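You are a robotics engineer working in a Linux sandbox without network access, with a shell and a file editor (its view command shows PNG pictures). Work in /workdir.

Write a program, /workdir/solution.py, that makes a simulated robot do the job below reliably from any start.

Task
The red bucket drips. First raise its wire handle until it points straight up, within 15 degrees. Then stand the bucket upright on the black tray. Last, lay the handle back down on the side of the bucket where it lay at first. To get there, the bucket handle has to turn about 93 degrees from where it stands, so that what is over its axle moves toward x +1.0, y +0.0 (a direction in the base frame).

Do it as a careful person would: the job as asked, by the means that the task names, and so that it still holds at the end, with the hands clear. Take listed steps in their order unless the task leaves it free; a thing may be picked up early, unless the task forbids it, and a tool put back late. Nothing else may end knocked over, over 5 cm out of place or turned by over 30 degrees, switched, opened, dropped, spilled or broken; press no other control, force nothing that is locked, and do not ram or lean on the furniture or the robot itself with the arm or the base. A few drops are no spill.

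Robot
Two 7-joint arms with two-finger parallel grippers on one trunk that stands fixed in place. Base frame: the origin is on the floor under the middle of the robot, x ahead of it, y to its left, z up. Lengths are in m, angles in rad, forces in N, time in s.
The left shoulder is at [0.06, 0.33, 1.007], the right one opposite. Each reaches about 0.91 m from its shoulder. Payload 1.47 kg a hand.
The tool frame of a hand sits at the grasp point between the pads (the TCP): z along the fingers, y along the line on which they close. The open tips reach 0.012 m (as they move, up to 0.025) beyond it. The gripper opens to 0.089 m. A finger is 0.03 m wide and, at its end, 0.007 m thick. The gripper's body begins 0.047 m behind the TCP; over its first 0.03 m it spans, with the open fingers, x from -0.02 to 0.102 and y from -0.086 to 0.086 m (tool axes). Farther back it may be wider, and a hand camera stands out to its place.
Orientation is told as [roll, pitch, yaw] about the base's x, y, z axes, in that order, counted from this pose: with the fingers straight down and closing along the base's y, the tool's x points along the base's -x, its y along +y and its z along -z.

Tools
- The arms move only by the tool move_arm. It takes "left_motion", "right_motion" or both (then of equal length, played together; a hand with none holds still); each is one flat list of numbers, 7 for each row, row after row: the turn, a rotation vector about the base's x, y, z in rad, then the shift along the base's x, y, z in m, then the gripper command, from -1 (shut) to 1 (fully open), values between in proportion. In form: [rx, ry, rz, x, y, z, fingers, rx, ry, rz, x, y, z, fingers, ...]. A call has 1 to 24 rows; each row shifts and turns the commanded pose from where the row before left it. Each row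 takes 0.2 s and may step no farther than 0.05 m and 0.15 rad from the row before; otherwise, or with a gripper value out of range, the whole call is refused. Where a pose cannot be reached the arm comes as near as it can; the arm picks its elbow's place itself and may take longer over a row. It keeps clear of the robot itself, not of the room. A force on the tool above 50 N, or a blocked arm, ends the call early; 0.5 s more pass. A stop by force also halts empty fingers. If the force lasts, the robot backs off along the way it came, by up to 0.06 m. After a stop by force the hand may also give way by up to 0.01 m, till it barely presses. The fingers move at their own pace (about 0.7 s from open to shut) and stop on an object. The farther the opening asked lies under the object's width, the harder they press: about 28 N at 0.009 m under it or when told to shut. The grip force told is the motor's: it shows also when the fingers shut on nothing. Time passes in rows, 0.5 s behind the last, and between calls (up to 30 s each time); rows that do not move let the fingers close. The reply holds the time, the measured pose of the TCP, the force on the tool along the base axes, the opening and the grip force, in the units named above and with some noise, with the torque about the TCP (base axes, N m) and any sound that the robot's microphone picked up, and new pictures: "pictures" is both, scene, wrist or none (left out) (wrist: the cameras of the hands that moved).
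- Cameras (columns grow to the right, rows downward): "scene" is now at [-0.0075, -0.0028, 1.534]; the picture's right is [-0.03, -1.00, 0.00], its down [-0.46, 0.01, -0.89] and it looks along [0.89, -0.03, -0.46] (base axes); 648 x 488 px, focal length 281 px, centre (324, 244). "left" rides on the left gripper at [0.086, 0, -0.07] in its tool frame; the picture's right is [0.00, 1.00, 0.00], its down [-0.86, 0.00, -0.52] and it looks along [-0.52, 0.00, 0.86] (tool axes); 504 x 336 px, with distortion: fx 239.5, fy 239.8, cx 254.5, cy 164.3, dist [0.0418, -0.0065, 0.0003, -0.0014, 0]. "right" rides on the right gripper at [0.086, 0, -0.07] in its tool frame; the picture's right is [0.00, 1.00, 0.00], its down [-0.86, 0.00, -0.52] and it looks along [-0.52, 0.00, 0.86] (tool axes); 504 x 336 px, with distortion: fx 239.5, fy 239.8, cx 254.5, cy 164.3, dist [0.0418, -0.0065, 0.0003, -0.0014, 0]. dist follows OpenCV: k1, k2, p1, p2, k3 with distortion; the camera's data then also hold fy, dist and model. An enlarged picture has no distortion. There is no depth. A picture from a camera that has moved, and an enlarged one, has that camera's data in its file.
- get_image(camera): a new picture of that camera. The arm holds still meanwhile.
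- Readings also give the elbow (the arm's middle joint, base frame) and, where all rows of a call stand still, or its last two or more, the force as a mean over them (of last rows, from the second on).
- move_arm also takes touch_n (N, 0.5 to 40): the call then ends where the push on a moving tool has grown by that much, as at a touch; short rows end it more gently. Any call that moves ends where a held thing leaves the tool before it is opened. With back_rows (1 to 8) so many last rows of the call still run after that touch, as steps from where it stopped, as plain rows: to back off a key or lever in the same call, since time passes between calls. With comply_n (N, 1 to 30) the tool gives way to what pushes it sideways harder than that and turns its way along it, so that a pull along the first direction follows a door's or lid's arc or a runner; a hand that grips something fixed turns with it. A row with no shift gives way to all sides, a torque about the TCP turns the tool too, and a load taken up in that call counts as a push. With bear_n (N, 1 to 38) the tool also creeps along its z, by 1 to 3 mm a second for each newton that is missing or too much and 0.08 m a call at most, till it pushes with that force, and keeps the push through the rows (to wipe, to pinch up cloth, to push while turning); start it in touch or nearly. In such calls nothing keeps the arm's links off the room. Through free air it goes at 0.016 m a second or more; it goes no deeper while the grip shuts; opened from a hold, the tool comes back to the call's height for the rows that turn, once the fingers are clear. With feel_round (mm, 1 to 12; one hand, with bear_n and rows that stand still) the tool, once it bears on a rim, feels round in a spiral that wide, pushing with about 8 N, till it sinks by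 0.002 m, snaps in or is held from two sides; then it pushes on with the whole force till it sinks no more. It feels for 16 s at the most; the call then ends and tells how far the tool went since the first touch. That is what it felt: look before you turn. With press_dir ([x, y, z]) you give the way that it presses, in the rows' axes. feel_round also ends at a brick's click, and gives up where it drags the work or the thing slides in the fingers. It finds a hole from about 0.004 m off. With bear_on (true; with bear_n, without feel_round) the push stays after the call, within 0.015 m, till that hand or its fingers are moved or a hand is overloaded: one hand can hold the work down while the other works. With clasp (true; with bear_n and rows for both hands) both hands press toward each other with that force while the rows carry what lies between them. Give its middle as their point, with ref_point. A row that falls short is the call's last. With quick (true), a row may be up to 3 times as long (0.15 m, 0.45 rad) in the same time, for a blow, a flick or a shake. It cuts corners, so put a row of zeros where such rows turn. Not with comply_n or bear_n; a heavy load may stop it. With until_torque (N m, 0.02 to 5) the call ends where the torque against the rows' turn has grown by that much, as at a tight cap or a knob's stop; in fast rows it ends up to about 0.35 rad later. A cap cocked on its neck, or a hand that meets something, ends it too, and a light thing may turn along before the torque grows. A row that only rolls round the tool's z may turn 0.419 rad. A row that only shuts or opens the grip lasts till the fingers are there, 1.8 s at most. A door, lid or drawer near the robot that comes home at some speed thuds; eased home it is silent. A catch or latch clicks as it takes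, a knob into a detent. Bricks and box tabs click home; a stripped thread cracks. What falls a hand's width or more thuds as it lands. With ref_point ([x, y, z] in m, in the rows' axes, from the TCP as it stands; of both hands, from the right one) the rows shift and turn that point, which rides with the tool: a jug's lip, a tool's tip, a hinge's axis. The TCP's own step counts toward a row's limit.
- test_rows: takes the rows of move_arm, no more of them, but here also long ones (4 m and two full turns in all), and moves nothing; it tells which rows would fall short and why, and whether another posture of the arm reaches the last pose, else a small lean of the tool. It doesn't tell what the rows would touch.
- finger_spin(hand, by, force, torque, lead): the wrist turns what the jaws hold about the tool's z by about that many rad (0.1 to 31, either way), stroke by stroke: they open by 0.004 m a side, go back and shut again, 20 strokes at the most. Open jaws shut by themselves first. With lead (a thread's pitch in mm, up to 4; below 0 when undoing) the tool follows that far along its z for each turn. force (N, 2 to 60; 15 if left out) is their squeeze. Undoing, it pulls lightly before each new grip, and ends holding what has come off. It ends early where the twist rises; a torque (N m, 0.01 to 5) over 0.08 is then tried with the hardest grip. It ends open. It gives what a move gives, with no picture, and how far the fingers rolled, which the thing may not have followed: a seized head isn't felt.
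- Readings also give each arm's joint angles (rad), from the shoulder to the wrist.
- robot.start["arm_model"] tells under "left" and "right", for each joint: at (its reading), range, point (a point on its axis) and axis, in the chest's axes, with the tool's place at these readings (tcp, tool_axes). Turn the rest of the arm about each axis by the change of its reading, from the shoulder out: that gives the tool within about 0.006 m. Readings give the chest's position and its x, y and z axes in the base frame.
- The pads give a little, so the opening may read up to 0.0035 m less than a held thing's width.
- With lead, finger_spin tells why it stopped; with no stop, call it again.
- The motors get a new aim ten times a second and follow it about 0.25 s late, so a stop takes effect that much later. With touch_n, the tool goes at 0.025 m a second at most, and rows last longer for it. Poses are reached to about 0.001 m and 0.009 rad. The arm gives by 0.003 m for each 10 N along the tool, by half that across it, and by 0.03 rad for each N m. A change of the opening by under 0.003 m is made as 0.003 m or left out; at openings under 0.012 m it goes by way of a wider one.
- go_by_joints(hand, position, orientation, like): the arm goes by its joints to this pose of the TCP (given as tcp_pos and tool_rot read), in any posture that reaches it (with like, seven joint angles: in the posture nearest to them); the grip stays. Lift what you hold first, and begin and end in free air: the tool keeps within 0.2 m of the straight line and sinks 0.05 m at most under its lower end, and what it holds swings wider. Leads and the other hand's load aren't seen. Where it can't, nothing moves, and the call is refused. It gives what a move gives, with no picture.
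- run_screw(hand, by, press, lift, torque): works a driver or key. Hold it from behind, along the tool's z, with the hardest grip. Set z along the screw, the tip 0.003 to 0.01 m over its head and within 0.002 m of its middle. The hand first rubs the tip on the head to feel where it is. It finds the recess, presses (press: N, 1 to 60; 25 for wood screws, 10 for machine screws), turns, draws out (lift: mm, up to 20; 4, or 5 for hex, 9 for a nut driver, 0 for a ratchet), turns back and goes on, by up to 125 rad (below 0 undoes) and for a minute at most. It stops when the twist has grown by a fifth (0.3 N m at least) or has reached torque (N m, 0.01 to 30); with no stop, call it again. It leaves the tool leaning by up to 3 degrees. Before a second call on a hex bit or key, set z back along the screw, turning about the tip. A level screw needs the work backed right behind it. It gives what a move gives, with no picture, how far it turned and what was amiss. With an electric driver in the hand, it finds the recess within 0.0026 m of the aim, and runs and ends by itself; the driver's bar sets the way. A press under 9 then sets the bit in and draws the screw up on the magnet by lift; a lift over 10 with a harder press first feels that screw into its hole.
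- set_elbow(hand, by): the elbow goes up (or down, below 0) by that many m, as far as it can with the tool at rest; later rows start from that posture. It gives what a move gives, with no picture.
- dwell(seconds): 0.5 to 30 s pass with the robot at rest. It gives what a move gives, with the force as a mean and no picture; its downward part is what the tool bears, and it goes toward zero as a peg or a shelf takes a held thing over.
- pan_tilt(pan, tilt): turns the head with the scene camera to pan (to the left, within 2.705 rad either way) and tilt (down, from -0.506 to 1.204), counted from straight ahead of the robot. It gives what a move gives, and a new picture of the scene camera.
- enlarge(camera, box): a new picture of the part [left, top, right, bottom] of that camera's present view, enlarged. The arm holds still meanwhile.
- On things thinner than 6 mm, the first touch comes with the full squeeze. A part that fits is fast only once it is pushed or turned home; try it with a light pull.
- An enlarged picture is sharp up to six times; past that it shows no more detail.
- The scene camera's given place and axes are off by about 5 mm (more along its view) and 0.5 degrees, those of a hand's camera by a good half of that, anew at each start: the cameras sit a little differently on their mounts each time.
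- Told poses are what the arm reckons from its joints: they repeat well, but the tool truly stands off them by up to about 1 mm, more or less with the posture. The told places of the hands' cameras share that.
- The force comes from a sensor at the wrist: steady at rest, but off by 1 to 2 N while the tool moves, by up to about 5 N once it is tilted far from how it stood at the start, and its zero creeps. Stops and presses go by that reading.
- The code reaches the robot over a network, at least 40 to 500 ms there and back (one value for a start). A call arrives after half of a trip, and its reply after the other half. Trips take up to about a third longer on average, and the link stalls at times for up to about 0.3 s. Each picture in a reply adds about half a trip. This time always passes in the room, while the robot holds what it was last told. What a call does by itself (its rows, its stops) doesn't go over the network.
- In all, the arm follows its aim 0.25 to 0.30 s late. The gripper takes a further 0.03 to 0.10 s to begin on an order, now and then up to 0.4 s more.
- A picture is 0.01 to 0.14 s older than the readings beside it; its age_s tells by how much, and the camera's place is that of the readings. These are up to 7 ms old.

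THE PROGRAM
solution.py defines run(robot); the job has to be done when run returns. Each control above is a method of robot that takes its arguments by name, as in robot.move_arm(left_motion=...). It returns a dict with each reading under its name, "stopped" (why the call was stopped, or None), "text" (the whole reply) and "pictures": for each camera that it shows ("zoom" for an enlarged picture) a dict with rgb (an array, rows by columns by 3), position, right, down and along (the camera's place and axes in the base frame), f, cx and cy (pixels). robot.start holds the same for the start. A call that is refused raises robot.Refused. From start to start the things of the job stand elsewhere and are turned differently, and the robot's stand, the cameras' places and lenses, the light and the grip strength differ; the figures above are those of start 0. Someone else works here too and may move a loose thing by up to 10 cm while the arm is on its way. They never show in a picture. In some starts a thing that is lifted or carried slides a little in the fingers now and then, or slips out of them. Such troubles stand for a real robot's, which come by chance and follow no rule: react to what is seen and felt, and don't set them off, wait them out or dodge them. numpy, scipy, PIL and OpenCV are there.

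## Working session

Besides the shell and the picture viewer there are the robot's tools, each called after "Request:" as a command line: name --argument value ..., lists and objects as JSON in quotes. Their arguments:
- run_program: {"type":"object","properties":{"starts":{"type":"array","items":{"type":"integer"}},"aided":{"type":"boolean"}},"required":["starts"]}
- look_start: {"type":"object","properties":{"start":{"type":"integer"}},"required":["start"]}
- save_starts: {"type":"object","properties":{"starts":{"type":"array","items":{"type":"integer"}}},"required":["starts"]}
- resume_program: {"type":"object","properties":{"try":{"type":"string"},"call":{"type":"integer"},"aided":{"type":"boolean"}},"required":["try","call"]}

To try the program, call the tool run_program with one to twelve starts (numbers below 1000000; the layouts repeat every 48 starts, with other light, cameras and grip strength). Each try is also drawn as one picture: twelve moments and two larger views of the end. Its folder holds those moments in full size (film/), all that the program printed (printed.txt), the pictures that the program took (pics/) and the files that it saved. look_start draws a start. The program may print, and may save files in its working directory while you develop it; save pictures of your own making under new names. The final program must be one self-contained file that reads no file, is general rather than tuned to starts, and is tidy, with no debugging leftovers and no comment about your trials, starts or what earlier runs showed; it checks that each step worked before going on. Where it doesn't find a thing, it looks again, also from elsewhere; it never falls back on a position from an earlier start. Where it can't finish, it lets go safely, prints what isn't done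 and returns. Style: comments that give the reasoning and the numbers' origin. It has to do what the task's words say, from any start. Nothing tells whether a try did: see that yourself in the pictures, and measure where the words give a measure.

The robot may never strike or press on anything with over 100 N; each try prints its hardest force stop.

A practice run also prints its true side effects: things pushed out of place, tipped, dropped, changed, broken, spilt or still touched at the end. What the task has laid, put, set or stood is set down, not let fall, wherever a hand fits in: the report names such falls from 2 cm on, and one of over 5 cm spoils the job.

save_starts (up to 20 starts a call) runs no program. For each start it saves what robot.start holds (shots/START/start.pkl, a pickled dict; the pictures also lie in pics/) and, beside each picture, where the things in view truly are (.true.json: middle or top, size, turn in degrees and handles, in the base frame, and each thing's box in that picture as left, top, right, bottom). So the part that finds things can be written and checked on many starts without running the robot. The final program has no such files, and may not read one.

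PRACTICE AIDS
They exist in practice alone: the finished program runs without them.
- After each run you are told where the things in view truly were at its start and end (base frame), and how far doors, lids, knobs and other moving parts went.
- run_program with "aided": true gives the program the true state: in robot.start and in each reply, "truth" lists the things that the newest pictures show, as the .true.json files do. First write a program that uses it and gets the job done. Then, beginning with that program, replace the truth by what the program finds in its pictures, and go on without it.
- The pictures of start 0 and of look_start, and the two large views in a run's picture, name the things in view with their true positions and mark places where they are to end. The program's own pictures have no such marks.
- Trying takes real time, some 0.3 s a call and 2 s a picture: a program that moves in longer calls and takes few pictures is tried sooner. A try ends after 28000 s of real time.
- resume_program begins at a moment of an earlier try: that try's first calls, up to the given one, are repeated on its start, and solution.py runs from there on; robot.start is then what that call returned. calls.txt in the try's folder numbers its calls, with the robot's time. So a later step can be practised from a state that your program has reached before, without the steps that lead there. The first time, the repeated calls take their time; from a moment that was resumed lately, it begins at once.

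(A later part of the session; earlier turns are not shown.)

Request:
run_program --starts '[10,27]' --aided true

```text
start 10: the program ran to its end; ended at 86 s after 77 calls; force stops 0; side effects: none; picture: runs/010_start10/film.png
truly, at the start (base frame, m): bucket handle middle [0.397, -0.15, 1.186], turned to 93.0 degrees (shut 93.0, open -93.0); bucket middle [0.53, -0.15, 1.08], turned -90.0 degrees; serving tray middle [0.522, 0.161, 0.955], turned 83.0 degrees; igniter button middle [0.395, -0.312, 0.887], slid to -0.0 (shut 0.0, open 0.004); butter dish middle [0.575, -0.465, 0.989], turned -65.0 degrees; bicycle tea towel middle [0.544, -0.49, 0.961], its own corners [[0.387, -0.312, 0.869], [0.387, -0.669, 0.867], [0.753, -0.665, 0.977], [0.755, -0.309, 0.977]], 85% lying open; counter bin lid middle [0.707, 0.295, 1.238], turned to -0.0 degrees (shut 0.0, open 80.0); flowered tea towel loop middle [0.401, 0.52, 0.868], turned -90.0 degrees; cooker lid middle [0.625, -0.496, 0.974], turned to -0.0 degrees (shut 0.0, open 91.0)
truly, at the end (base frame, m): bucket handle middle [0.385, 0.163, 1.2], turned to 93.0 degrees (shut 93.0, open -93.0); bucket middle [0.517, 0.162, 1.094], turned -91.0 degrees; serving tray middle [0.522, 0.161, 0.955], turned 83.0 degrees; counter bin lid middle [0.707, 0.295, 1.238], turned to -0.0 degrees (shut 0.0, open 80.0); fourth wall cupboard door middle [0.625, 0.295, 1.592], turned to 0.0 degrees (shut 0.0, open 100.0); butter dish middle [0.575, -0.465, 0.989], turned -65.0 degrees; bicycle tea towel middle [0.544, -0.49, 0.961], its own corners [[0.387, -0.312, 0.869], [0.387, -0.669, 0.867], [0.753, -0.665, 0.977], [0.755, -0.309, 0.977]], 85% lying open
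truly, parts that move: bucket handle turns from 93 (shut) to -93 (open) degrees: 93 at the start, 2.3 to 93 on the way, 93 at the end; igniter button slides from 0 (shut) to 4 (open) mm: -0 at the start, -0 to -0 on the way, -0 at the end; counter bin lid turns from 0 (shut) to 80 (open) degrees: -0 at the start, -0 to -0 on the way, -0 at the end; cooker lid turns from 0 (shut) to 91 (open) degrees: -0 at the start, -0 to -0 on the way, -0 at the end; fourth wall cupboard door turns from 0 (shut) to 100 (open) degrees: 0 at the start, 0 to 0 on the way, 0 at the end; right counter drawer slides from 0 (shut) to 328 (open) mm: 0 at the start, 0 to 0 on the way, 0 at the end; fifth wall cupboard door turns from 0 (shut) to 100 (open) degrees: 0 at the start, 0 to 0 on the way, 0 at the end; salt box lid turns from 0 (shut) to 85 (open) degrees: -0 at the start, -0 to -0 on the way, -0 at the end
, -0.4, 0.0])
over         [0.491, 0.161, 1.103] -90.0 tilt 0 swing 2.5 tray [0.522, 0.161] 
over_zb      [0.491, 0.161, 1.103] -90.0 tilt 0 swing 2.5 tray [0.522, 0.161] 
over_zt      [0.491, 0.161, 1.103] -90.0 tilt 0 swing 2.5 tray [0.522, 0.161] 
over2        [0.523, 0.161, 1.103] -90.0 tilt 0 swing 2.5 tray [0.522, 0.161] (50.9, [0.5125, 0.1638, 1.3605], [-1.2, 1.5, -3.8], 0.02, [0.6, -0.4, -0.5, 2.0, -1.7, -0.5, -0.1])
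    4.0 1.3538
    1.9 1.3519
    -5.2 1.3517
down         [0.523, 0.162, 1.094] -90.0 tilt 0 swing 2.8 tray [0.522, 0.161] (59.6, [0.5113, 0.1645, 1.3517], [-1.7, 2.8, 5.6], 0.02, [0.7, -0.5, -0.6, 2.1, -1.6, -0.4, -0.2])
released     [0.523, 0.162, 1.094] -90.0 tilt 0 swing 2.7 tray [0.522, 0.161] (61.7, [0.5115, 0.1644, 1.3518], [-1.1, 1.5, 0.5], 0.0448, [0.7, -0.5, -0.6, 2.1, -1.6, -0.4, -0.2])
square       [0.523, 0.162, 1.094] -90.0 tilt 0 swing 2.7 tray [0.522, 0.161] (64.6, [0.5118, 0.1625, 1.3538], [-0.5, 0.9, 0.8], 0.0448, [-1.5, -0.5, 1.2, 1.0, -2.6, -1.1, 1.6])
pinch2       [0.523, 0.162, 1.094] -90.0 tilt 0 swing 2.6 tray [0.522, 0.161] (66.9, [0.5117, 0.1618, 1.3535], [-0.7, 0.6, 0.5], 0.0203, [-1.5, -0.5, 1.2, 1.0, -2.6, -1.1, 1.6])
tipped       [0.523, 0.162, 1.094] -90.0 tilt 0 swing 14.4 tray [0.522, 0.161] (69.0, [0.4818, 0.1622, 1.3481], [0.0, 0.8, 0.5], 0.0203, [-0.9, -0.7, 0.7, 1.5, -2.5, -0.8, 1.5])
slack        [0.519, 0.162, 1.094] -90.0 tilt 0 swing 13.7 tray [0.522, 0.161] (70.6, [0.4827, 0.1622, 1.3527], [-0.9, 0.8, 0.5], 0.0301, [-1.0, -0.7, 0.7, 1.5, -2.5, -0.8, 1.5])
low          [0.518, 0.162, 1.094] -91.0 tilt 0 swing 65.0 tray [0.522, 0.161] (74.2, [0.3872, 0.1622, 1.2725], [-1.0, 0.6, 0.2], 0.0304, [-0.7, -0.9, 0.5, 1.9, -2.6, -0.9, 1.5])
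rimpassed    [0.517, 0.162, 1.094] -91.0 tilt 0 swing 85.7 tray [0.522, 0.161] (77.9, [0.3517, 0.1653, 1.2217], [-0.8, 1.0, 0.0], 0.0304, [-0.4, -1.4, 0.5, 2.5, -2.4, -0.4, 1.4])
laid         [0.517, 0.162, 1.094] -91.0 tilt 0 swing 93.0 tray [0.522, 0.161] (79.9, [0.3507, 0.1653, 1.1988], [-1.4, 0.9, 0.8], 0.0451, [-0.3, -1.4, 0.5, 2.6, -2.4, -0.3, 1.4])
backed       [0.517, 0.162, 1.094] -91.0 tilt 0 swing 93.0 tray [0.522, 0.161] (82.0, [0.2799, 0.1662, 1.1988], [-1.2, 0.7, 0.4], 0.0451, [-0.3, -1.7, 0.5, 2.6, -2.5, -0.6, 1.5])
end          [0.517, 0.162, 1.094] -91.0 tilt 0 swing 93.0 tray [0.522, 0.161] 
end_zb       [0.517, 0.162, 1.094] -91.0 tilt 0 swing 93.0 tray [0.522, 0.161] 
end_zt       [0.517, 0.162, 1.094] -91.0 tilt 0 swing 93.0 tray [0.522, 0.161]

start 27: the program ran to its end; ended at 110 s after 79 calls; force stops 0; side effects: none; picture: runs/010_start27/film.png
truly, at the start (base frame, m): bucket handle middle [0.547, -0.2, 1.186], turned to 93.0 degrees (shut 93.0, open -93.0); bucket middle [0.68, -0.2, 1.08], turned -90.0 degrees; serving tray middle [0.644, 0.097, 0.955], turned -94.0 degrees; igniter button middle [0.545, -0.362, 0.887], slid to -0.0 (shut 0.0, open 0.004); flowered tea towel loop middle [0.551, 0.47, 0.868], turned -90.0 degrees
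truly, at the end (base frame, m): bucket handle middle [0.51, 0.099, 1.2], turned to 93.0 degrees (shut 93.0, open -93.0); bucket middle [0.643, 0.098, 1.094], turned -90.0 degrees; serving tray middle [0.644, 0.097, 0.955], turned -94.0 degrees
truly, parts that move: bucket handle turns from 93 (shut) to -93 (open) degrees: 93 at the start, 1.2 to 93 on the way, 93 at the end; igniter button slides from 0 (shut) to 4 (open) mm: -0 at the start, -0 to -0 on the way, -0 at the end; right counter drawer slides from 0 (shut) to 328 (open) mm: 0 at the start, 0 to 0 on the way, 0 at the end; fifth wall cupboard door turns from 0 (shut) to 100 (open) degrees: 0 at the start, 0 to 0 on the way, 0 at the end; salt box lid turns from 0 (shut) to 85 (open) degrees: -0 at the start, -0 to -0 on the way, -0 at the end; counter bin lid turns from 0 (shut) to 80 (open) degrees: -0 at the start, -0 to -0 on the way, -0 at the end; fourth wall cupboard door turns from 0 (shut) to 100 (open) degrees: 0 at the start, 0 to 0 on the way, 0 at the end
 -2.7, -0.2, 0.8])
over         [0.611, 0.104, 1.106] -90.0 tilt 0 swing 5.6 tray [0.644, 0.097] 
over_zb      [0.611, 0.104, 1.106] -90.0 tilt 0 swing 5.6 tray [0.644, 0.097] 
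over_zt      [0.611, 0.104, 1.106] -90.0 tilt 0 swing 5.6 tray [0.644, 0.097] 
over2        [0.644, 0.096, 1.105] -90.0 tilt 0 swing 5.3 tray [0.644, 0.097] (63.6, [0.6373, 0.0906, 1.3614], [1.1, 0.5, -4.6], 0.0201, [-1.0, 0.3, 1.5, 1.4, -2.7, -0.3, 0.8])
    4.5 1.3552
    4.2 1.3526
    1.7 1.3513
    -3.3 1.3512
down         [0.644, 0.098, 1.094] -90.0 tilt 0 swing 5.6 tray [0.644, 0.097] (76.3, [0.6366, 0.0909, 1.3512], [0.8, -0.1, 3.5], 0.0201, [-1.0, 0.4, 1.6, 1.4, -2.7, -0.2, 0.7])
released     [0.644, 0.098, 1.094] -90.0 tilt 0 swing 5.5 tray [0.644, 0.097] (79.0, [0.6369, 0.091, 1.3512], [0.9, 0.2, -0.2], 0.0449, [-1.0, 0.4, 1.5, 1.4, -2.7, -0.2, 0.7])
square       [0.644, 0.098, 1.094] -90.0 tilt 0 swing 5.5 tray [0.644, 0.097] (83.4, [0.625, 0.0971, 1.3548], [1.3, 0.3, -0.2], 0.0449, [-1.3, 0.1, 2.0, 1.5, -0.9, 0.9, -0.7])
pinch2       [0.644, 0.098, 1.094] -90.0 tilt 0 swing 5.2 tray [0.644, 0.097] (86.3, [0.6254, 0.0968, 1.3542], [1.7, 0.2, 0.0], 0.0204, [-1.3, 0.1, 2.0, 1.5, -0.9, 0.9, -0.7])
tipped       [0.644, 0.098, 1.094] -90.0 tilt 0 swing 16.8 tray [0.644, 0.097] (88.7, [0.5956, 0.0969, 1.3476], [1.4, 0.4, 0.2], 0.0204, [-1.5, 0.4, 2.3, 1.7, -1.4, 0.9, -0.3])
slack        [0.644, 0.098, 1.094] -90.0 tilt 0 swing 17.2 tray [0.644, 0.097] (90.1, [0.597, 0.0965, 1.3516], [1.3, 0.7, -1.4], 0.0303, [-1.5, 0.3, 2.3, 1.7, -1.4, 0.9, -0.4])
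low          [0.643, 0.098, 1.094] -90.0 tilt 0 swing 65.6 tray [0.644, 0.097] (95.5, [0.5083, 0.0968, 1.2731], [1.0, 0.3, -0.9], 0.0299, [-1.6, 0.6, 2.6, 2.1, -1.4, 1.1, -0.2])
rimpassed    [0.643, 0.098, 1.094] -90.0 tilt 0 swing 85.6 tray [0.644, 0.097] (99.4, [0.4755, 0.0968, 1.2226], [1.3, 0.6, -0.3], 0.0299, [-1.7, 0.7, 2.7, 2.5, -2.0, 1.1, 0.3])
laid         [0.643, 0.098, 1.094] -90.0 tilt 0 swing 93.0 tray [0.644, 0.097] (101.8, [0.4751, 0.0972, 1.2005], [1.3, 0.9, 0.0], 0.0452, [-1.7, 0.7, 2.7, 2.5, -2.0, 1.2, 0.4])
backed       [0.643, 0.098, 1.094] -90.0 tilt 0 swing 93.0 tray [0.644, 0.097] (104.2, [0.4047, 0.0968, 1.2], [1.7, 0.7, -0.2], 0.0452, [-1.6, 0.8, 2.8, 2.6, -1.9, 1.4, 0.3])
end          [0.643, 0.098, 1.094] -90.0 tilt 0 swing 93.0 tray [0.644, 0.097] 
end_zb       [0.643, 0.098, 1.094] -90.0 tilt 0 swing 93.0 tray [0.644, 0.097] 
end_zt       [0.643, 0.098, 1.094] -90.0 tilt 0 swing 93.0 tray [0.644, 0.097]
```

```bash
cd /workdir && ls && ls runs && cat motion.py && echo ------- && tail -n +$(($(wc -l < motion.py)+1)) solution.py
```

```text
binm.py
cat.py
geo.py
kin.py
lib0.py
mont.py
motion.py
ov.py
pics
post.py
post2.py
runs
shots
solution.py
start0
tab.py
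tri.py
v
004_start26
005_start0
006_start0
007_start0
008_start9
009_start9
010_start10
010_start27
import numpy as np
from scipy.spatial.transform import Rotation

UP = np.array([0.0, 0.0, 1.0])
rad = np.radians

COUNTER_Z = 0.948
AXLE_HEIGHT = 0.245
RIM_TOP = 0.020
RIM_RADIUS = 0.138
HANDLE_RADIUS = 0.1455
GRIP_RADIUS = 0.0102
LYING = rad(93)
TRAY_HEIGHT = 0.014

FULL_OPENING = 0.0888
SLACK = 0.030
TIP_REACH = 0.024
DOWNWARD = np.diag([-1.0, 1.0, -1.0])


class Setback(Exception):
    pass


def heading(yaw):
    return np.array([np.cos(yaw), np.sin(yaw), 0.0])


class Hand:
    def __init__(self, robot, name):
        self.robot, self.name = robot, name
        self.side = 1 if name == 'left' else -1
        self.opening = FULL_OPENING
        self.note(robot.start)
        self.aim = self.pose()

    def note(self, reply):
        self.reply = reply
        return reply

    def read(self, what):
        return np.array(self.reply[f'{self.name}_{what}'])

    def pose(self):
        return self.read('tcp_pos'), Rotation.from_euler('xyz', self.read('tool_rot')).as_matrix() @ DOWNWARD

    def axes(self, yaw, pitch):
        z = heading(yaw) * np.cos(pitch) - UP * np.sin(pitch)
        x = heading(yaw - self.side * np.pi / 2)
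        return np.column_stack([x, np.cross(z, x), z])

    def rows(self, poses, step, turn):
        rows = []
        place, axes = self.aim
        for goal, goal_axes in poses:
            spin = Rotation.from_matrix(goal_axes @ axes.T).as_rotvec()
            n = int(np.ceil(max(np.linalg.norm(goal - place) / step, np.linalg.norm(spin) / turn, 1)))
            rows += [np.r_[spin / n, (goal - place) / n, 2 * self.opening / FULL_OPENING - 1]] * n
            place, axes = goal, goal_axes
        return rows

    def motion(self, rows):
        return {f'{self.name}_motion': np.concatenate(rows).tolist()}

    def move(self, *poses, step=0.03, turn=0.1):
        rows = self.rows(poses, step, turn)
        for first in range(0, len(rows), 24):
            self.note(self.robot.move_arm(**self.motion(rows[first:first + 24]), pictures='none'))
            if self.reply['stopped']:
                self.aim = self.pose()
                raise Setback(f'the {self.name} arm was stopped: {self.reply["stopped"]}')
        self.aim = poses[-1]
        if np.linalg.norm(self.pose()[0] - self.aim[0]) > 0.006:
            print('SHORT', self.pose()[0], self.aim[0], self.reply['text'][:600])
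            self.aim = self.pose()

    def jaws(self, opening):
        self.opening = opening
        self.move(self.aim)

    def shift(self, by, **pace):
        self.move((self.aim[0] + by, self.aim[1]), **pace)

    def park(self):
        self.move((np.array([0.32, self.side * 0.43, 1.33]), self.axes(0, rad(10))), step=0.04, turn=0.12)

    def weight(self):
        self.note(self.robot.dwell(seconds=0.6))
        return -self.read('ft_force')[2]

    def at_tip(self, tip, yaw, pitch):
        axes = self.axes(yaw, pitch)
        pad_up = UP * np.cos(pitch) + heading(yaw) * np.sin(pitch)
        return tip - TIP_REACH * axes[:, 2] + SLACK / 2 * pad_up, axes

    def cradling(self, grip, yaw, pitch):
        axes = self.axes(yaw, pitch)
        pad_up = UP * np.cos(pitch) + heading(yaw) * np.sin(pitch)
        return grip - 0.005 * axes[:, 2] + (SLACK / 2 - GRIP_RADIUS) * pad_up, axes

    def around(self, grip, yaw, pitch, back=0.005):
        axes = self.axes(yaw, pitch)
        return grip - back * axes[:, 2], axes


class Bucket:
    def __init__(self, axle, yaw, swing):
        self.axle, self.yaw, self.swing = np.array(axle, float), yaw, swing

    def beside(self, out, up):
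        return self.axle - out * heading(self.yaw) + up * UP

    def grip(self, swing=None):
        swing = self.swing if swing is None else swing
        return self.beside(HANDLE_RADIUS * np.sin(swing), HANDLE_RADIUS * np.cos(swing))
-------

import pickle
LOG=[]
T={}
def rec(tag,o,hand=None):
    for t in o.get('truth',[]) or []: T[t['name']]=t
    LOG.append((tag,{k:v for k,v in o.items()},None if hand is None else dict(hand.reply),dict(T)))
    b,h=T['bucket'],T['bucket handle']
    print(f'{tag:12s}',b['centre'],b['yaw'],'tilt',b['tilt'],'swing',h['now'],'tray',T['serving tray']['centre'][:2], '' if hand is None else (hand.reply['time_s'],hand.read('tcp_pos').tolist(),hand.read('ft_force').tolist(),float(hand.read('opening')),np.round(hand.read('joint angles'),1).tolist()))
def truth():
    h=T['bucket handle']; a=np.array(h['axis']); C=np.array(h['pivot']); g=np.array(h['handles'][0])
    yaw=rad(T['bucket']['yaw']+90)
    u=heading(yaw)
    return Bucket(C,yaw,np.arctan2(-(g-C)@u,(g-C)[2]))
def close(hand,tag):
    rec(tag,hand.robot.get_image(camera=hand.name),hand); return truth()
def zoom(robot,scene,P,size,tag):
    d=P-scene['position']; z=d@scene['along']
    c=np.array([scene['cx']+scene['f']*(d@scene['right'])/z,scene['cy']+scene['f']*(d@scene['down'])/z]); r=size*scene['f']/z*np.array([1.33,1])
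    rec(tag,robot.enlarge(camera='scene',box=[int(v) for v in np.r_[np.maximum(c-r,0),np.minimum(c+r,[648,488])]]))
def survey(robot,tag):
    o=robot.get_image(camera='scene'); rec(tag,o); s=o['pictures']['scene']
    zoom(robot,s,truth().axle-[0,0,.04],.25,tag+'_zb')
    zoom(robot,s,np.array(T['serving tray']['centre'])+[.03,0,.12],.26,tag+'_zt')
    return truth()
def rim_pass(hand,b):
    out=0.143
    return [hand.at_tip(b.beside(out,up),b.yaw,rad(p)) for up,p in((-.023,0),(0,0),(.016,10),(.031,20))]
def arc(hand,b,a0,a1):
    return [hand.cradling(b.grip(a),b.yaw,rad(23)) for a in np.linspace(a0,a1,int(abs(a1-a0)/rad(5))+2)]
def run(robot):
    try: job(robot)
    finally: pickle.dump(LOG,open('log.pkl','wb'))
def job(robot):
    rec('start',robot.start)
    L,R=Hand(robot,'left'),Hand(robot,'right')
    for h in(L,R):
        h.opening=SLACK; h.park(); close(h,'park')
    robot.pan_tilt(pan=0.05,tilt=0.55)
    b=survey(robot,'survey')
    h=R
    h.move(h.around(b.grip(),b.yaw,0,.09)); b=close(h,'front')
    h.move(h.around(b.grip(),b.yaw,0,.05)); b=close(h,'near')
    rec('near_zoom',robot.enlarge(camera='right',box=[130,60,380,336]),h)
    P=rim_pass(h,b)
    h.move(P[0],step=.006); close(h,'entry')
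    h.move(*P[1:],h.cradling(b.grip(rad(66)),b.yaw,rad(23)),step=.006,turn=.05); close(h,'lifted')
    h.move(*arc(h,b,rad(66),rad(1.5)),step=.015); close(h,'top')
    h.jaws(.05); close(h,'open')
    h.shift(-.07*h.aim[1][:,2],step=.012); close(h,'backed')
    h.opening=SLACK; h.park()
    b=survey(robot,'standing')
    h=L; yaw=b.yaw-rad(35)
    pre=h.around(b.grip(),yaw,0,.08)
    print(robot.test_rows(**h.motion(h.rows([pre,h.around(b.grip(),yaw,0),h.around(b.grip()+[0,0,.025],yaw,0)],1,3)))['text'][:500])
    h.move(pre); b=close(h,'pre')
    h.opening=.055; h.move(h.around(b.grip(),yaw,0),step=.012); close(h,'around')
    w0=h.weight()
    h.jaws(0); close(h,'pinched')
    h.shift(.023*UP,step=.005); print('weight',h.weight()-w0); b=close(h,'hanging')
    tr=np.array(T['serving tray']['centre'])
    d=tr-b.axle; d[2]=0; p0=h.aim[0]; ax=h.aim[1]
    x=min(0,d[0])-.03
    h.move((p0+[x,.05,0],ax),(p0+[x,d[1],0],ax),step=.018); close(h,'carried')
    b=survey(robot,'over')
    d=np.array(T['serving tray']['centre'])-b.axle; d[2]=0
    h.shift(d,step=.008); close(h,'over2'); w1=h.weight()
    h.shift(-.005*UP,step=.003)
    for k in range(10):
        h.shift(-.002*UP); w=h.weight(); print('   ',round(w-w0,1),h.pose()[0][2])
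        if w1-w>3.3: break
    close(h,'down')
    h.jaws(.045); b=close(h,'released')
    h.move(h.around(b.grip(),b.yaw,rad(28)),turn=.08); b=close(h,'square')
    h.move(h.around(b.grip(),b.yaw,rad(28))); h.jaws(0); close(h,'pinch2')
    h.move(*[h.around(b.grip(b.swing+rad(a)),b.yaw,rad(28-a)) for a in(4,8,12)],turn=.04); close(h,'tipped')
    h.opening=SLACK; a=b.swing+rad(12)
    h.move(h.cradling(b.grip(a),b.yaw,rad(16))); close(h,'slack')
    h.move(*arc(h,b,a+rad(4),rad(66)),step=.012,turn=.05); b=close(h,'low')
    P=rim_pass(h,b)
    h.move(*P[:0:-1],step=.006,turn=.05); close(h,'rimpassed')
    h.opening=.045; h.move(h.around(b.grip(LYING),b.yaw,0,.022),step=.004); close(h,'laid')
    h.shift(-.07*h.aim[1][:,2],step=.012); close(h,'backed')
    h.park(); survey(robot,'end')
```

```bash
cd /workdir && ls runs/010_start10 && cat runs/010_start10/printed.txt | cut -c1-260 | head -80; cat geo.py; cat cat.py; nproc; free -g
```

```text
calls.txt
film
film.png
log.pkl
pics
printed.txt
solution.py
start        [0.53, -0.15, 1.08] -90.0 tilt 0 swing 93.0 tray [0.522, 0.161] 
park         [0.53, -0.15, 1.08] -90.0 tilt 0 swing 93.0 tray [0.522, 0.161] (4.0, [0.3203, 0.4301, 1.3303], [-0.9, 1.1, 0.8], 0.0296, [0.9, -1.7, -0.3, 2.5, -1.1, 1.1, -1.1])
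park         [0.53, -0.15, 1.08] -90.0 tilt 0 swing 93.0 tray [0.522, 0.161] (8.3, [0.3204, -0.4309, 1.3299], [-3.2, 0.4, 0.2], 0.0296, [0.3, -1.5, -0.3, 2.6, -0.5, 0.6, -1.5])
survey       [0.53, -0.15, 1.08] -90.0 tilt 0 swing 93.0 tray [0.522, 0.161] 
survey_zb    [0.53, -0.15, 1.08] -90.0 tilt 0 swing 93.0 tray [0.522, 0.161] 
survey_zt    [0.53, -0.15, 1.08] -90.0 tilt 0 swing 93.0 tray [0.522, 0.161] 
front        [0.53, -0.15, 1.08] -90.0 tilt 0 swing 93.0 tray [0.522, 0.161] (13.2, [0.2954, -0.15, 1.1841], [-3.9, 0.7, -0.2], 0.0296, [0.3, -1.7, 0.7, 3.0, -0.3, 0.4, -0.6])
near         [0.53, -0.15, 1.08] -90.0 tilt 0 swing 93.0 tray [0.522, 0.161] (14.4, [0.3348, -0.1505, 1.1847], [-3.3, 0.7, -0.2], 0.0296, [0.1, -1.6, 0.7, 3.0, -0.3, 0.2, -0.6])
near_zoom    [0.53, -0.15, 1.08] -90.0 tilt 0 swing 93.0 tray [0.522, 0.161] (14.4, [0.3348, -0.1505, 1.1847], [-3.3, 0.7, -0.2], 0.0296, [0.1, -1.6, 0.7, 3.0, -0.3, 0.2, -0.6])
entry        [0.53, -0.15, 1.08] -90.0 tilt 0 swing 93.0 tray [0.522, 0.161] (16.5, [0.3634, -0.15, 1.1845], [-3.6, 1.1, -0.4], 0.0296, [-0.1, -1.5, 0.7, 3.0, -0.3, 0.0, -0.6])
lifted       [0.532, -0.15, 1.08] -90.0 tilt 0 swing 66.4 tray [0.522, 0.161] (20.7, [0.3952, -0.1504, 1.258], [-2.9, 0.1, -0.7], 0.0301, [0.1, -1.0, 0.4, 2.5, -0.2, 0.6, -0.9])
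top          [0.532, -0.15, 1.08] -90.0 tilt 0 swing 2.6 tray [0.522, 0.161] (24.4, [0.5241, -0.1503, 1.3436], [-2.8, 0.1, -0.5], 0.0301, [-0.1, -0.5, 0.4, 2.0, -0.3, 0.5, -1.0])
open         [0.532, -0.15, 1.08] -90.0 tilt 0 swing 2.6 tray [0.522, 0.161] (25.7, [0.5238, -0.1503, 1.344], [-2.4, 0.2, 0.0], 0.0499, [-0.1, -0.5, 0.4, 2.0, -0.3, 0.5, -1.0])
backed       [0.532, -0.15, 1.08] -90.0 tilt 0 swing 2.6 tray [0.522, 0.161] (27.8, [0.4596, -0.1507, 1.3717], [-2.2, 0.6, -0.3], 0.0499, [-0.0, -0.7, 0.4, 2.0, -0.2, 0.7, -1.1])
standing     [0.532, -0.15, 1.08] -90.0 tilt 0 swing 2.6 tray [0.522, 0.161] 
standing_zb  [0.532, -0.15, 1.08] -90.0 tilt 0 swing 2.6 tray [0.522, 0.161] 
standing_zt  [0.532, -0.15, 1.08] -90.0 tilt 0 swing 2.6 tray [0.522, 0.161] 
every row is in reach
pre          [0.532, -0.15, 1.08] -90.0 tilt 0 swing 2.6 tray [0.522, 0.161] (35.8, [0.4585, -0.1043, 1.3374], [-1.2, 1.5, 0.3], 0.0296, [1.1, -0.2, -0.3, 1.9, -1.9, 0.3, 0.3])
around       [0.532, -0.15, 1.08] -90.0 tilt 0 swing 2.6 tray [0.522, 0.161] (38.0, [0.5208, -0.1468, 1.3373], [-1.2, 1.5, 0.6], 0.0547, [1.1, 0.0, -0.4, 1.6, -1.9, 0.1, 0.3])
pinched      [0.532, -0.15, 1.08] -90.0 tilt 0 swing 2.6 tray [0.522, 0.161] (40.7, [0.5204, -0.1468, 1.3374], [-1.2, 2.2, 0.9], 0.02, [1.1, 0.0, -0.4, 1.6, -1.9, 0.1, 0.3])
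weight 4.3
hanging      [0.532, -0.149, 1.103] -90.0 tilt 0 swing 2.3 tray [0.522, 0.161] (43.9, [0.5209, -0.1463, 1.3601], [-1.2, 1.3, -3.9], 0.02, [1.1, 0.0, -0.4, 1.5, -1.7, 0.1, 0.1])
carried      [0.491, 0.161, 1.103] -90.0 tilt 0 swing 2.5 tray [0.522, 0.161] (48.6, [0.4804, 0.1628, 1.36], [-0.9, 0.9, -3.8], 0.02, [0.6, -0.5, -0.4, 2.1, -1.8, -0.4, 0.0])
over         [0.491, 0.161, 1.103] -90.0 tilt 0 swing 2.5 tray [0.522, 0.161] 
over_zb      [0.491, 0.161, 1.103] -90.0 tilt 0 swing 2.5 tray [0.522, 0.161] 
over_zt      [0.491, 0.161, 1.103] -90.0 tilt 0 swing 2.5 tray [0.522, 0.161] 
over2        [0.523, 0.161, 1.103] -90.0 tilt 0 swing 2.5 tray [0.522, 0.161] (50.9, [0.5125, 0.1638, 1.3605], [-1.2, 1.5, -3.8], 0.02, [0.6, -0.4, -0.5, 2.0, -1.7, -0.5, -0.1])
    4.0 1.3538
    1.9 1.3519
    -5.2 1.3517
down         [0.523, 0.162, 1.094] -90.0 tilt 0 swing 2.8 tray [0.522, 0.161] (59.6, [0.5113, 0.1645, 1.3517], [-1.7, 2.8, 5.6], 0.02, [0.7, -0.5, -0.6, 2.1, -1.6, -0.4, -0.2])
released     [0.523, 0.162, 1.094] -90.0 tilt 0 swing 2.7 tray [0.522, 0.161] (61.7, [0.5115, 0.1644, 1.3518], [-1.1, 1.5, 0.5], 0.0448, [0.7, -0.5, -0.6, 2.1, -1.6, -0.4, -0.2])
square       [0.523, 0.162, 1.094] -90.0 tilt 0 swing 2.7 tray [0.522, 0.161] (64.6, [0.5118, 0.1625, 1.3538], [-0.5, 0.9, 0.8], 0.0448, [-1.5, -0.5, 1.2, 1.0, -2.6, -1.1, 1.6])
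pinch2       [0.523, 0.162, 1.094] -90.0 tilt 0 swing 2.6 tray [0.522, 0.161] (66.9, [0.5117, 0.1618, 1.3535], [-0.7, 0.6, 0.5], 0.0203, [-1.5, -0.5, 1.2, 1.0, -2.6, -1.1, 1.6])
tipped       [0.523, 0.162, 1.094] -90.0 tilt 0 swing 14.4 tray [0.522, 0.161] (69.0, [0.4818, 0.1622, 1.3481], [0.0, 0.8, 0.5], 0.0203, [-0.9, -0.7, 0.7, 1.5, -2.5, -0.8, 1.5])
slack        [0.519, 0.162, 1.094] -90.0 tilt 0 swing 13.7 tray [0.522, 0.161] (70.6, [0.4827, 0.1622, 1.3527], [-0.9, 0.8, 0.5], 0.0301, [-1.0, -0.7, 0.7, 1.5, -2.5, -0.8, 1.5])
low          [0.518, 0.162, 1.094] -91.0 tilt 0 swing 65.0 tray [0.522, 0.161] (74.2, [0.3872, 0.1622, 1.2725], [-1.0, 0.6, 0.2], 0.0304, [-0.7, -0.9, 0.5, 1.9, -2.6, -0.9, 1.5])
rimpassed    [0.517, 0.162, 1.094] -91.0 tilt 0 swing 85.7 tray [0.522, 0.161] (77.9, [0.3517, 0.1653, 1.2217], [-0.8, 1.0, 0.0], 0.0304, [-0.4, -1.4, 0.5, 2.5, -2.4, -0.4, 1.4])
laid         [0.517, 0.162, 1.094] -91.0 tilt 0 swing 93.0 tray [0.522, 0.161] (79.9, [0.3507, 0.1653, 1.1988], [-1.4, 0.9, 0.8], 0.0451, [-0.3, -1.4, 0.5, 2.6, -2.4, -0.3, 1.4])
backed       [0.517, 0.162, 1.094] -91.0 tilt 0 swing 93.0 tray [0.522, 0.161] (82.0, [0.2799, 0.1662, 1.1988], [-1.2, 0.7, 0.4], 0.0451, [-0.3, -1.7, 0.5, 2.6, -2.5, -0.6, 1.5])
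end          [0.517, 0.162, 1.094] -91.0 tilt 0 swing 93.0 tray [0.522, 0.161] 
end_zb       [0.517, 0.162, 1.094] -91.0 tilt 0 swing 93.0 tray [0.522, 0.161] 
end_zt       [0.517, 0.162, 1.094] -91.0 tilt 0 swing 93.0 tray [0.522, 0.161] 
import json, numpy as np, cv2
def loadpic(path):
    c=json.load(open(path+'.json')); c={k:(np.array(v) if isinstance(v,list) else v) for k,v in c.items()}
    c['rgb']=cv2.imread(path+'.png')[:,:,::-1].copy(); return c
def project(c,P):
    d=np.asarray(P,float)-c['position']; z=d@c['along']; x=d@c['right']/z; y=d@c['down']/z
    if c.get('dist') is not None:
        k1,k2,p1,p2,k3=c['dist']; r2=x*x+y*y; g=1+k1*r2+k2*r2**2+k3*r2**3
        x,y=x*g+2*p1*x*y+p2*(r2+2*x*x),y*g+p1*(r2+2*y*y)+2*p2*x*y
    return np.stack([c['cx']+c['f']*x,c['cy']+c.get('fy',c['f'])*y],-1)
def rays(c,uv):
    uv=np.asarray(uv,float).reshape(-1,1,2)
    K=np.array([[c['f'],0,c['cx']],[0,c.get('fy',c['f']),c['cy']],[0,0,1]])
    xy=cv2.undistortPoints(uv,K,np.asarray(c.get('dist',np.zeros(5)),float)).reshape(-1,2)
    d=xy[:,:1]*c['right']+xy[:,1:]*c['down']+c['along']
    return d/np.linalg.norm(d,axis=1)[:,None]
def tri(obs):
    A=np.zeros((3,3));b=np.zeros(3)
    for c,uv in obs:
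        d=rays(c,uv)[0]; M=np.eye(3)-np.outer(d,d); A+=M; b+=M@c['position']
    P=np.linalg.solve(A,b)
    return P,[np.round(project(c,P)-uv,1) for c,uv in obs]
def onz(c,uv,z):
    d=rays(c,uv); return c['position']+d*((z-c['position'][2])/d[:,2])[:,None]
import sys, cv2, numpy as np
# usage: cat.py out ncols scale files...
out,n,sc=sys.argv[1],int(sys.argv[2]),float(sys.argv[3])
ims=[cv2.imread(f) for f in sys.argv[4:]]
ims=[cv2.resize(i,None,fx=sc,fy=sc,interpolation=cv2.INTER_CUBIC if sc>1 else cv2.INTER_AREA) for i in ims]
H=max(i.shape[0] for i in ims);W=max(i.shape[1] for i in ims)
ims=[np.pad(i,((0,H-i.shape[0]),(0,W-i.shape[1]),(0,0))) for i in ims]
while len(ims)%n: ims.append(ims[0]*0)
cv2.imwrite(out,np.vstack([np.hstack(ims[k:k+n]) for k in range(0,len(ims),n)]))
2
               total        used        free      shared  buff/cache   available
Mem:               3           0           3           0           0           3
Swap:              0           0           0
```

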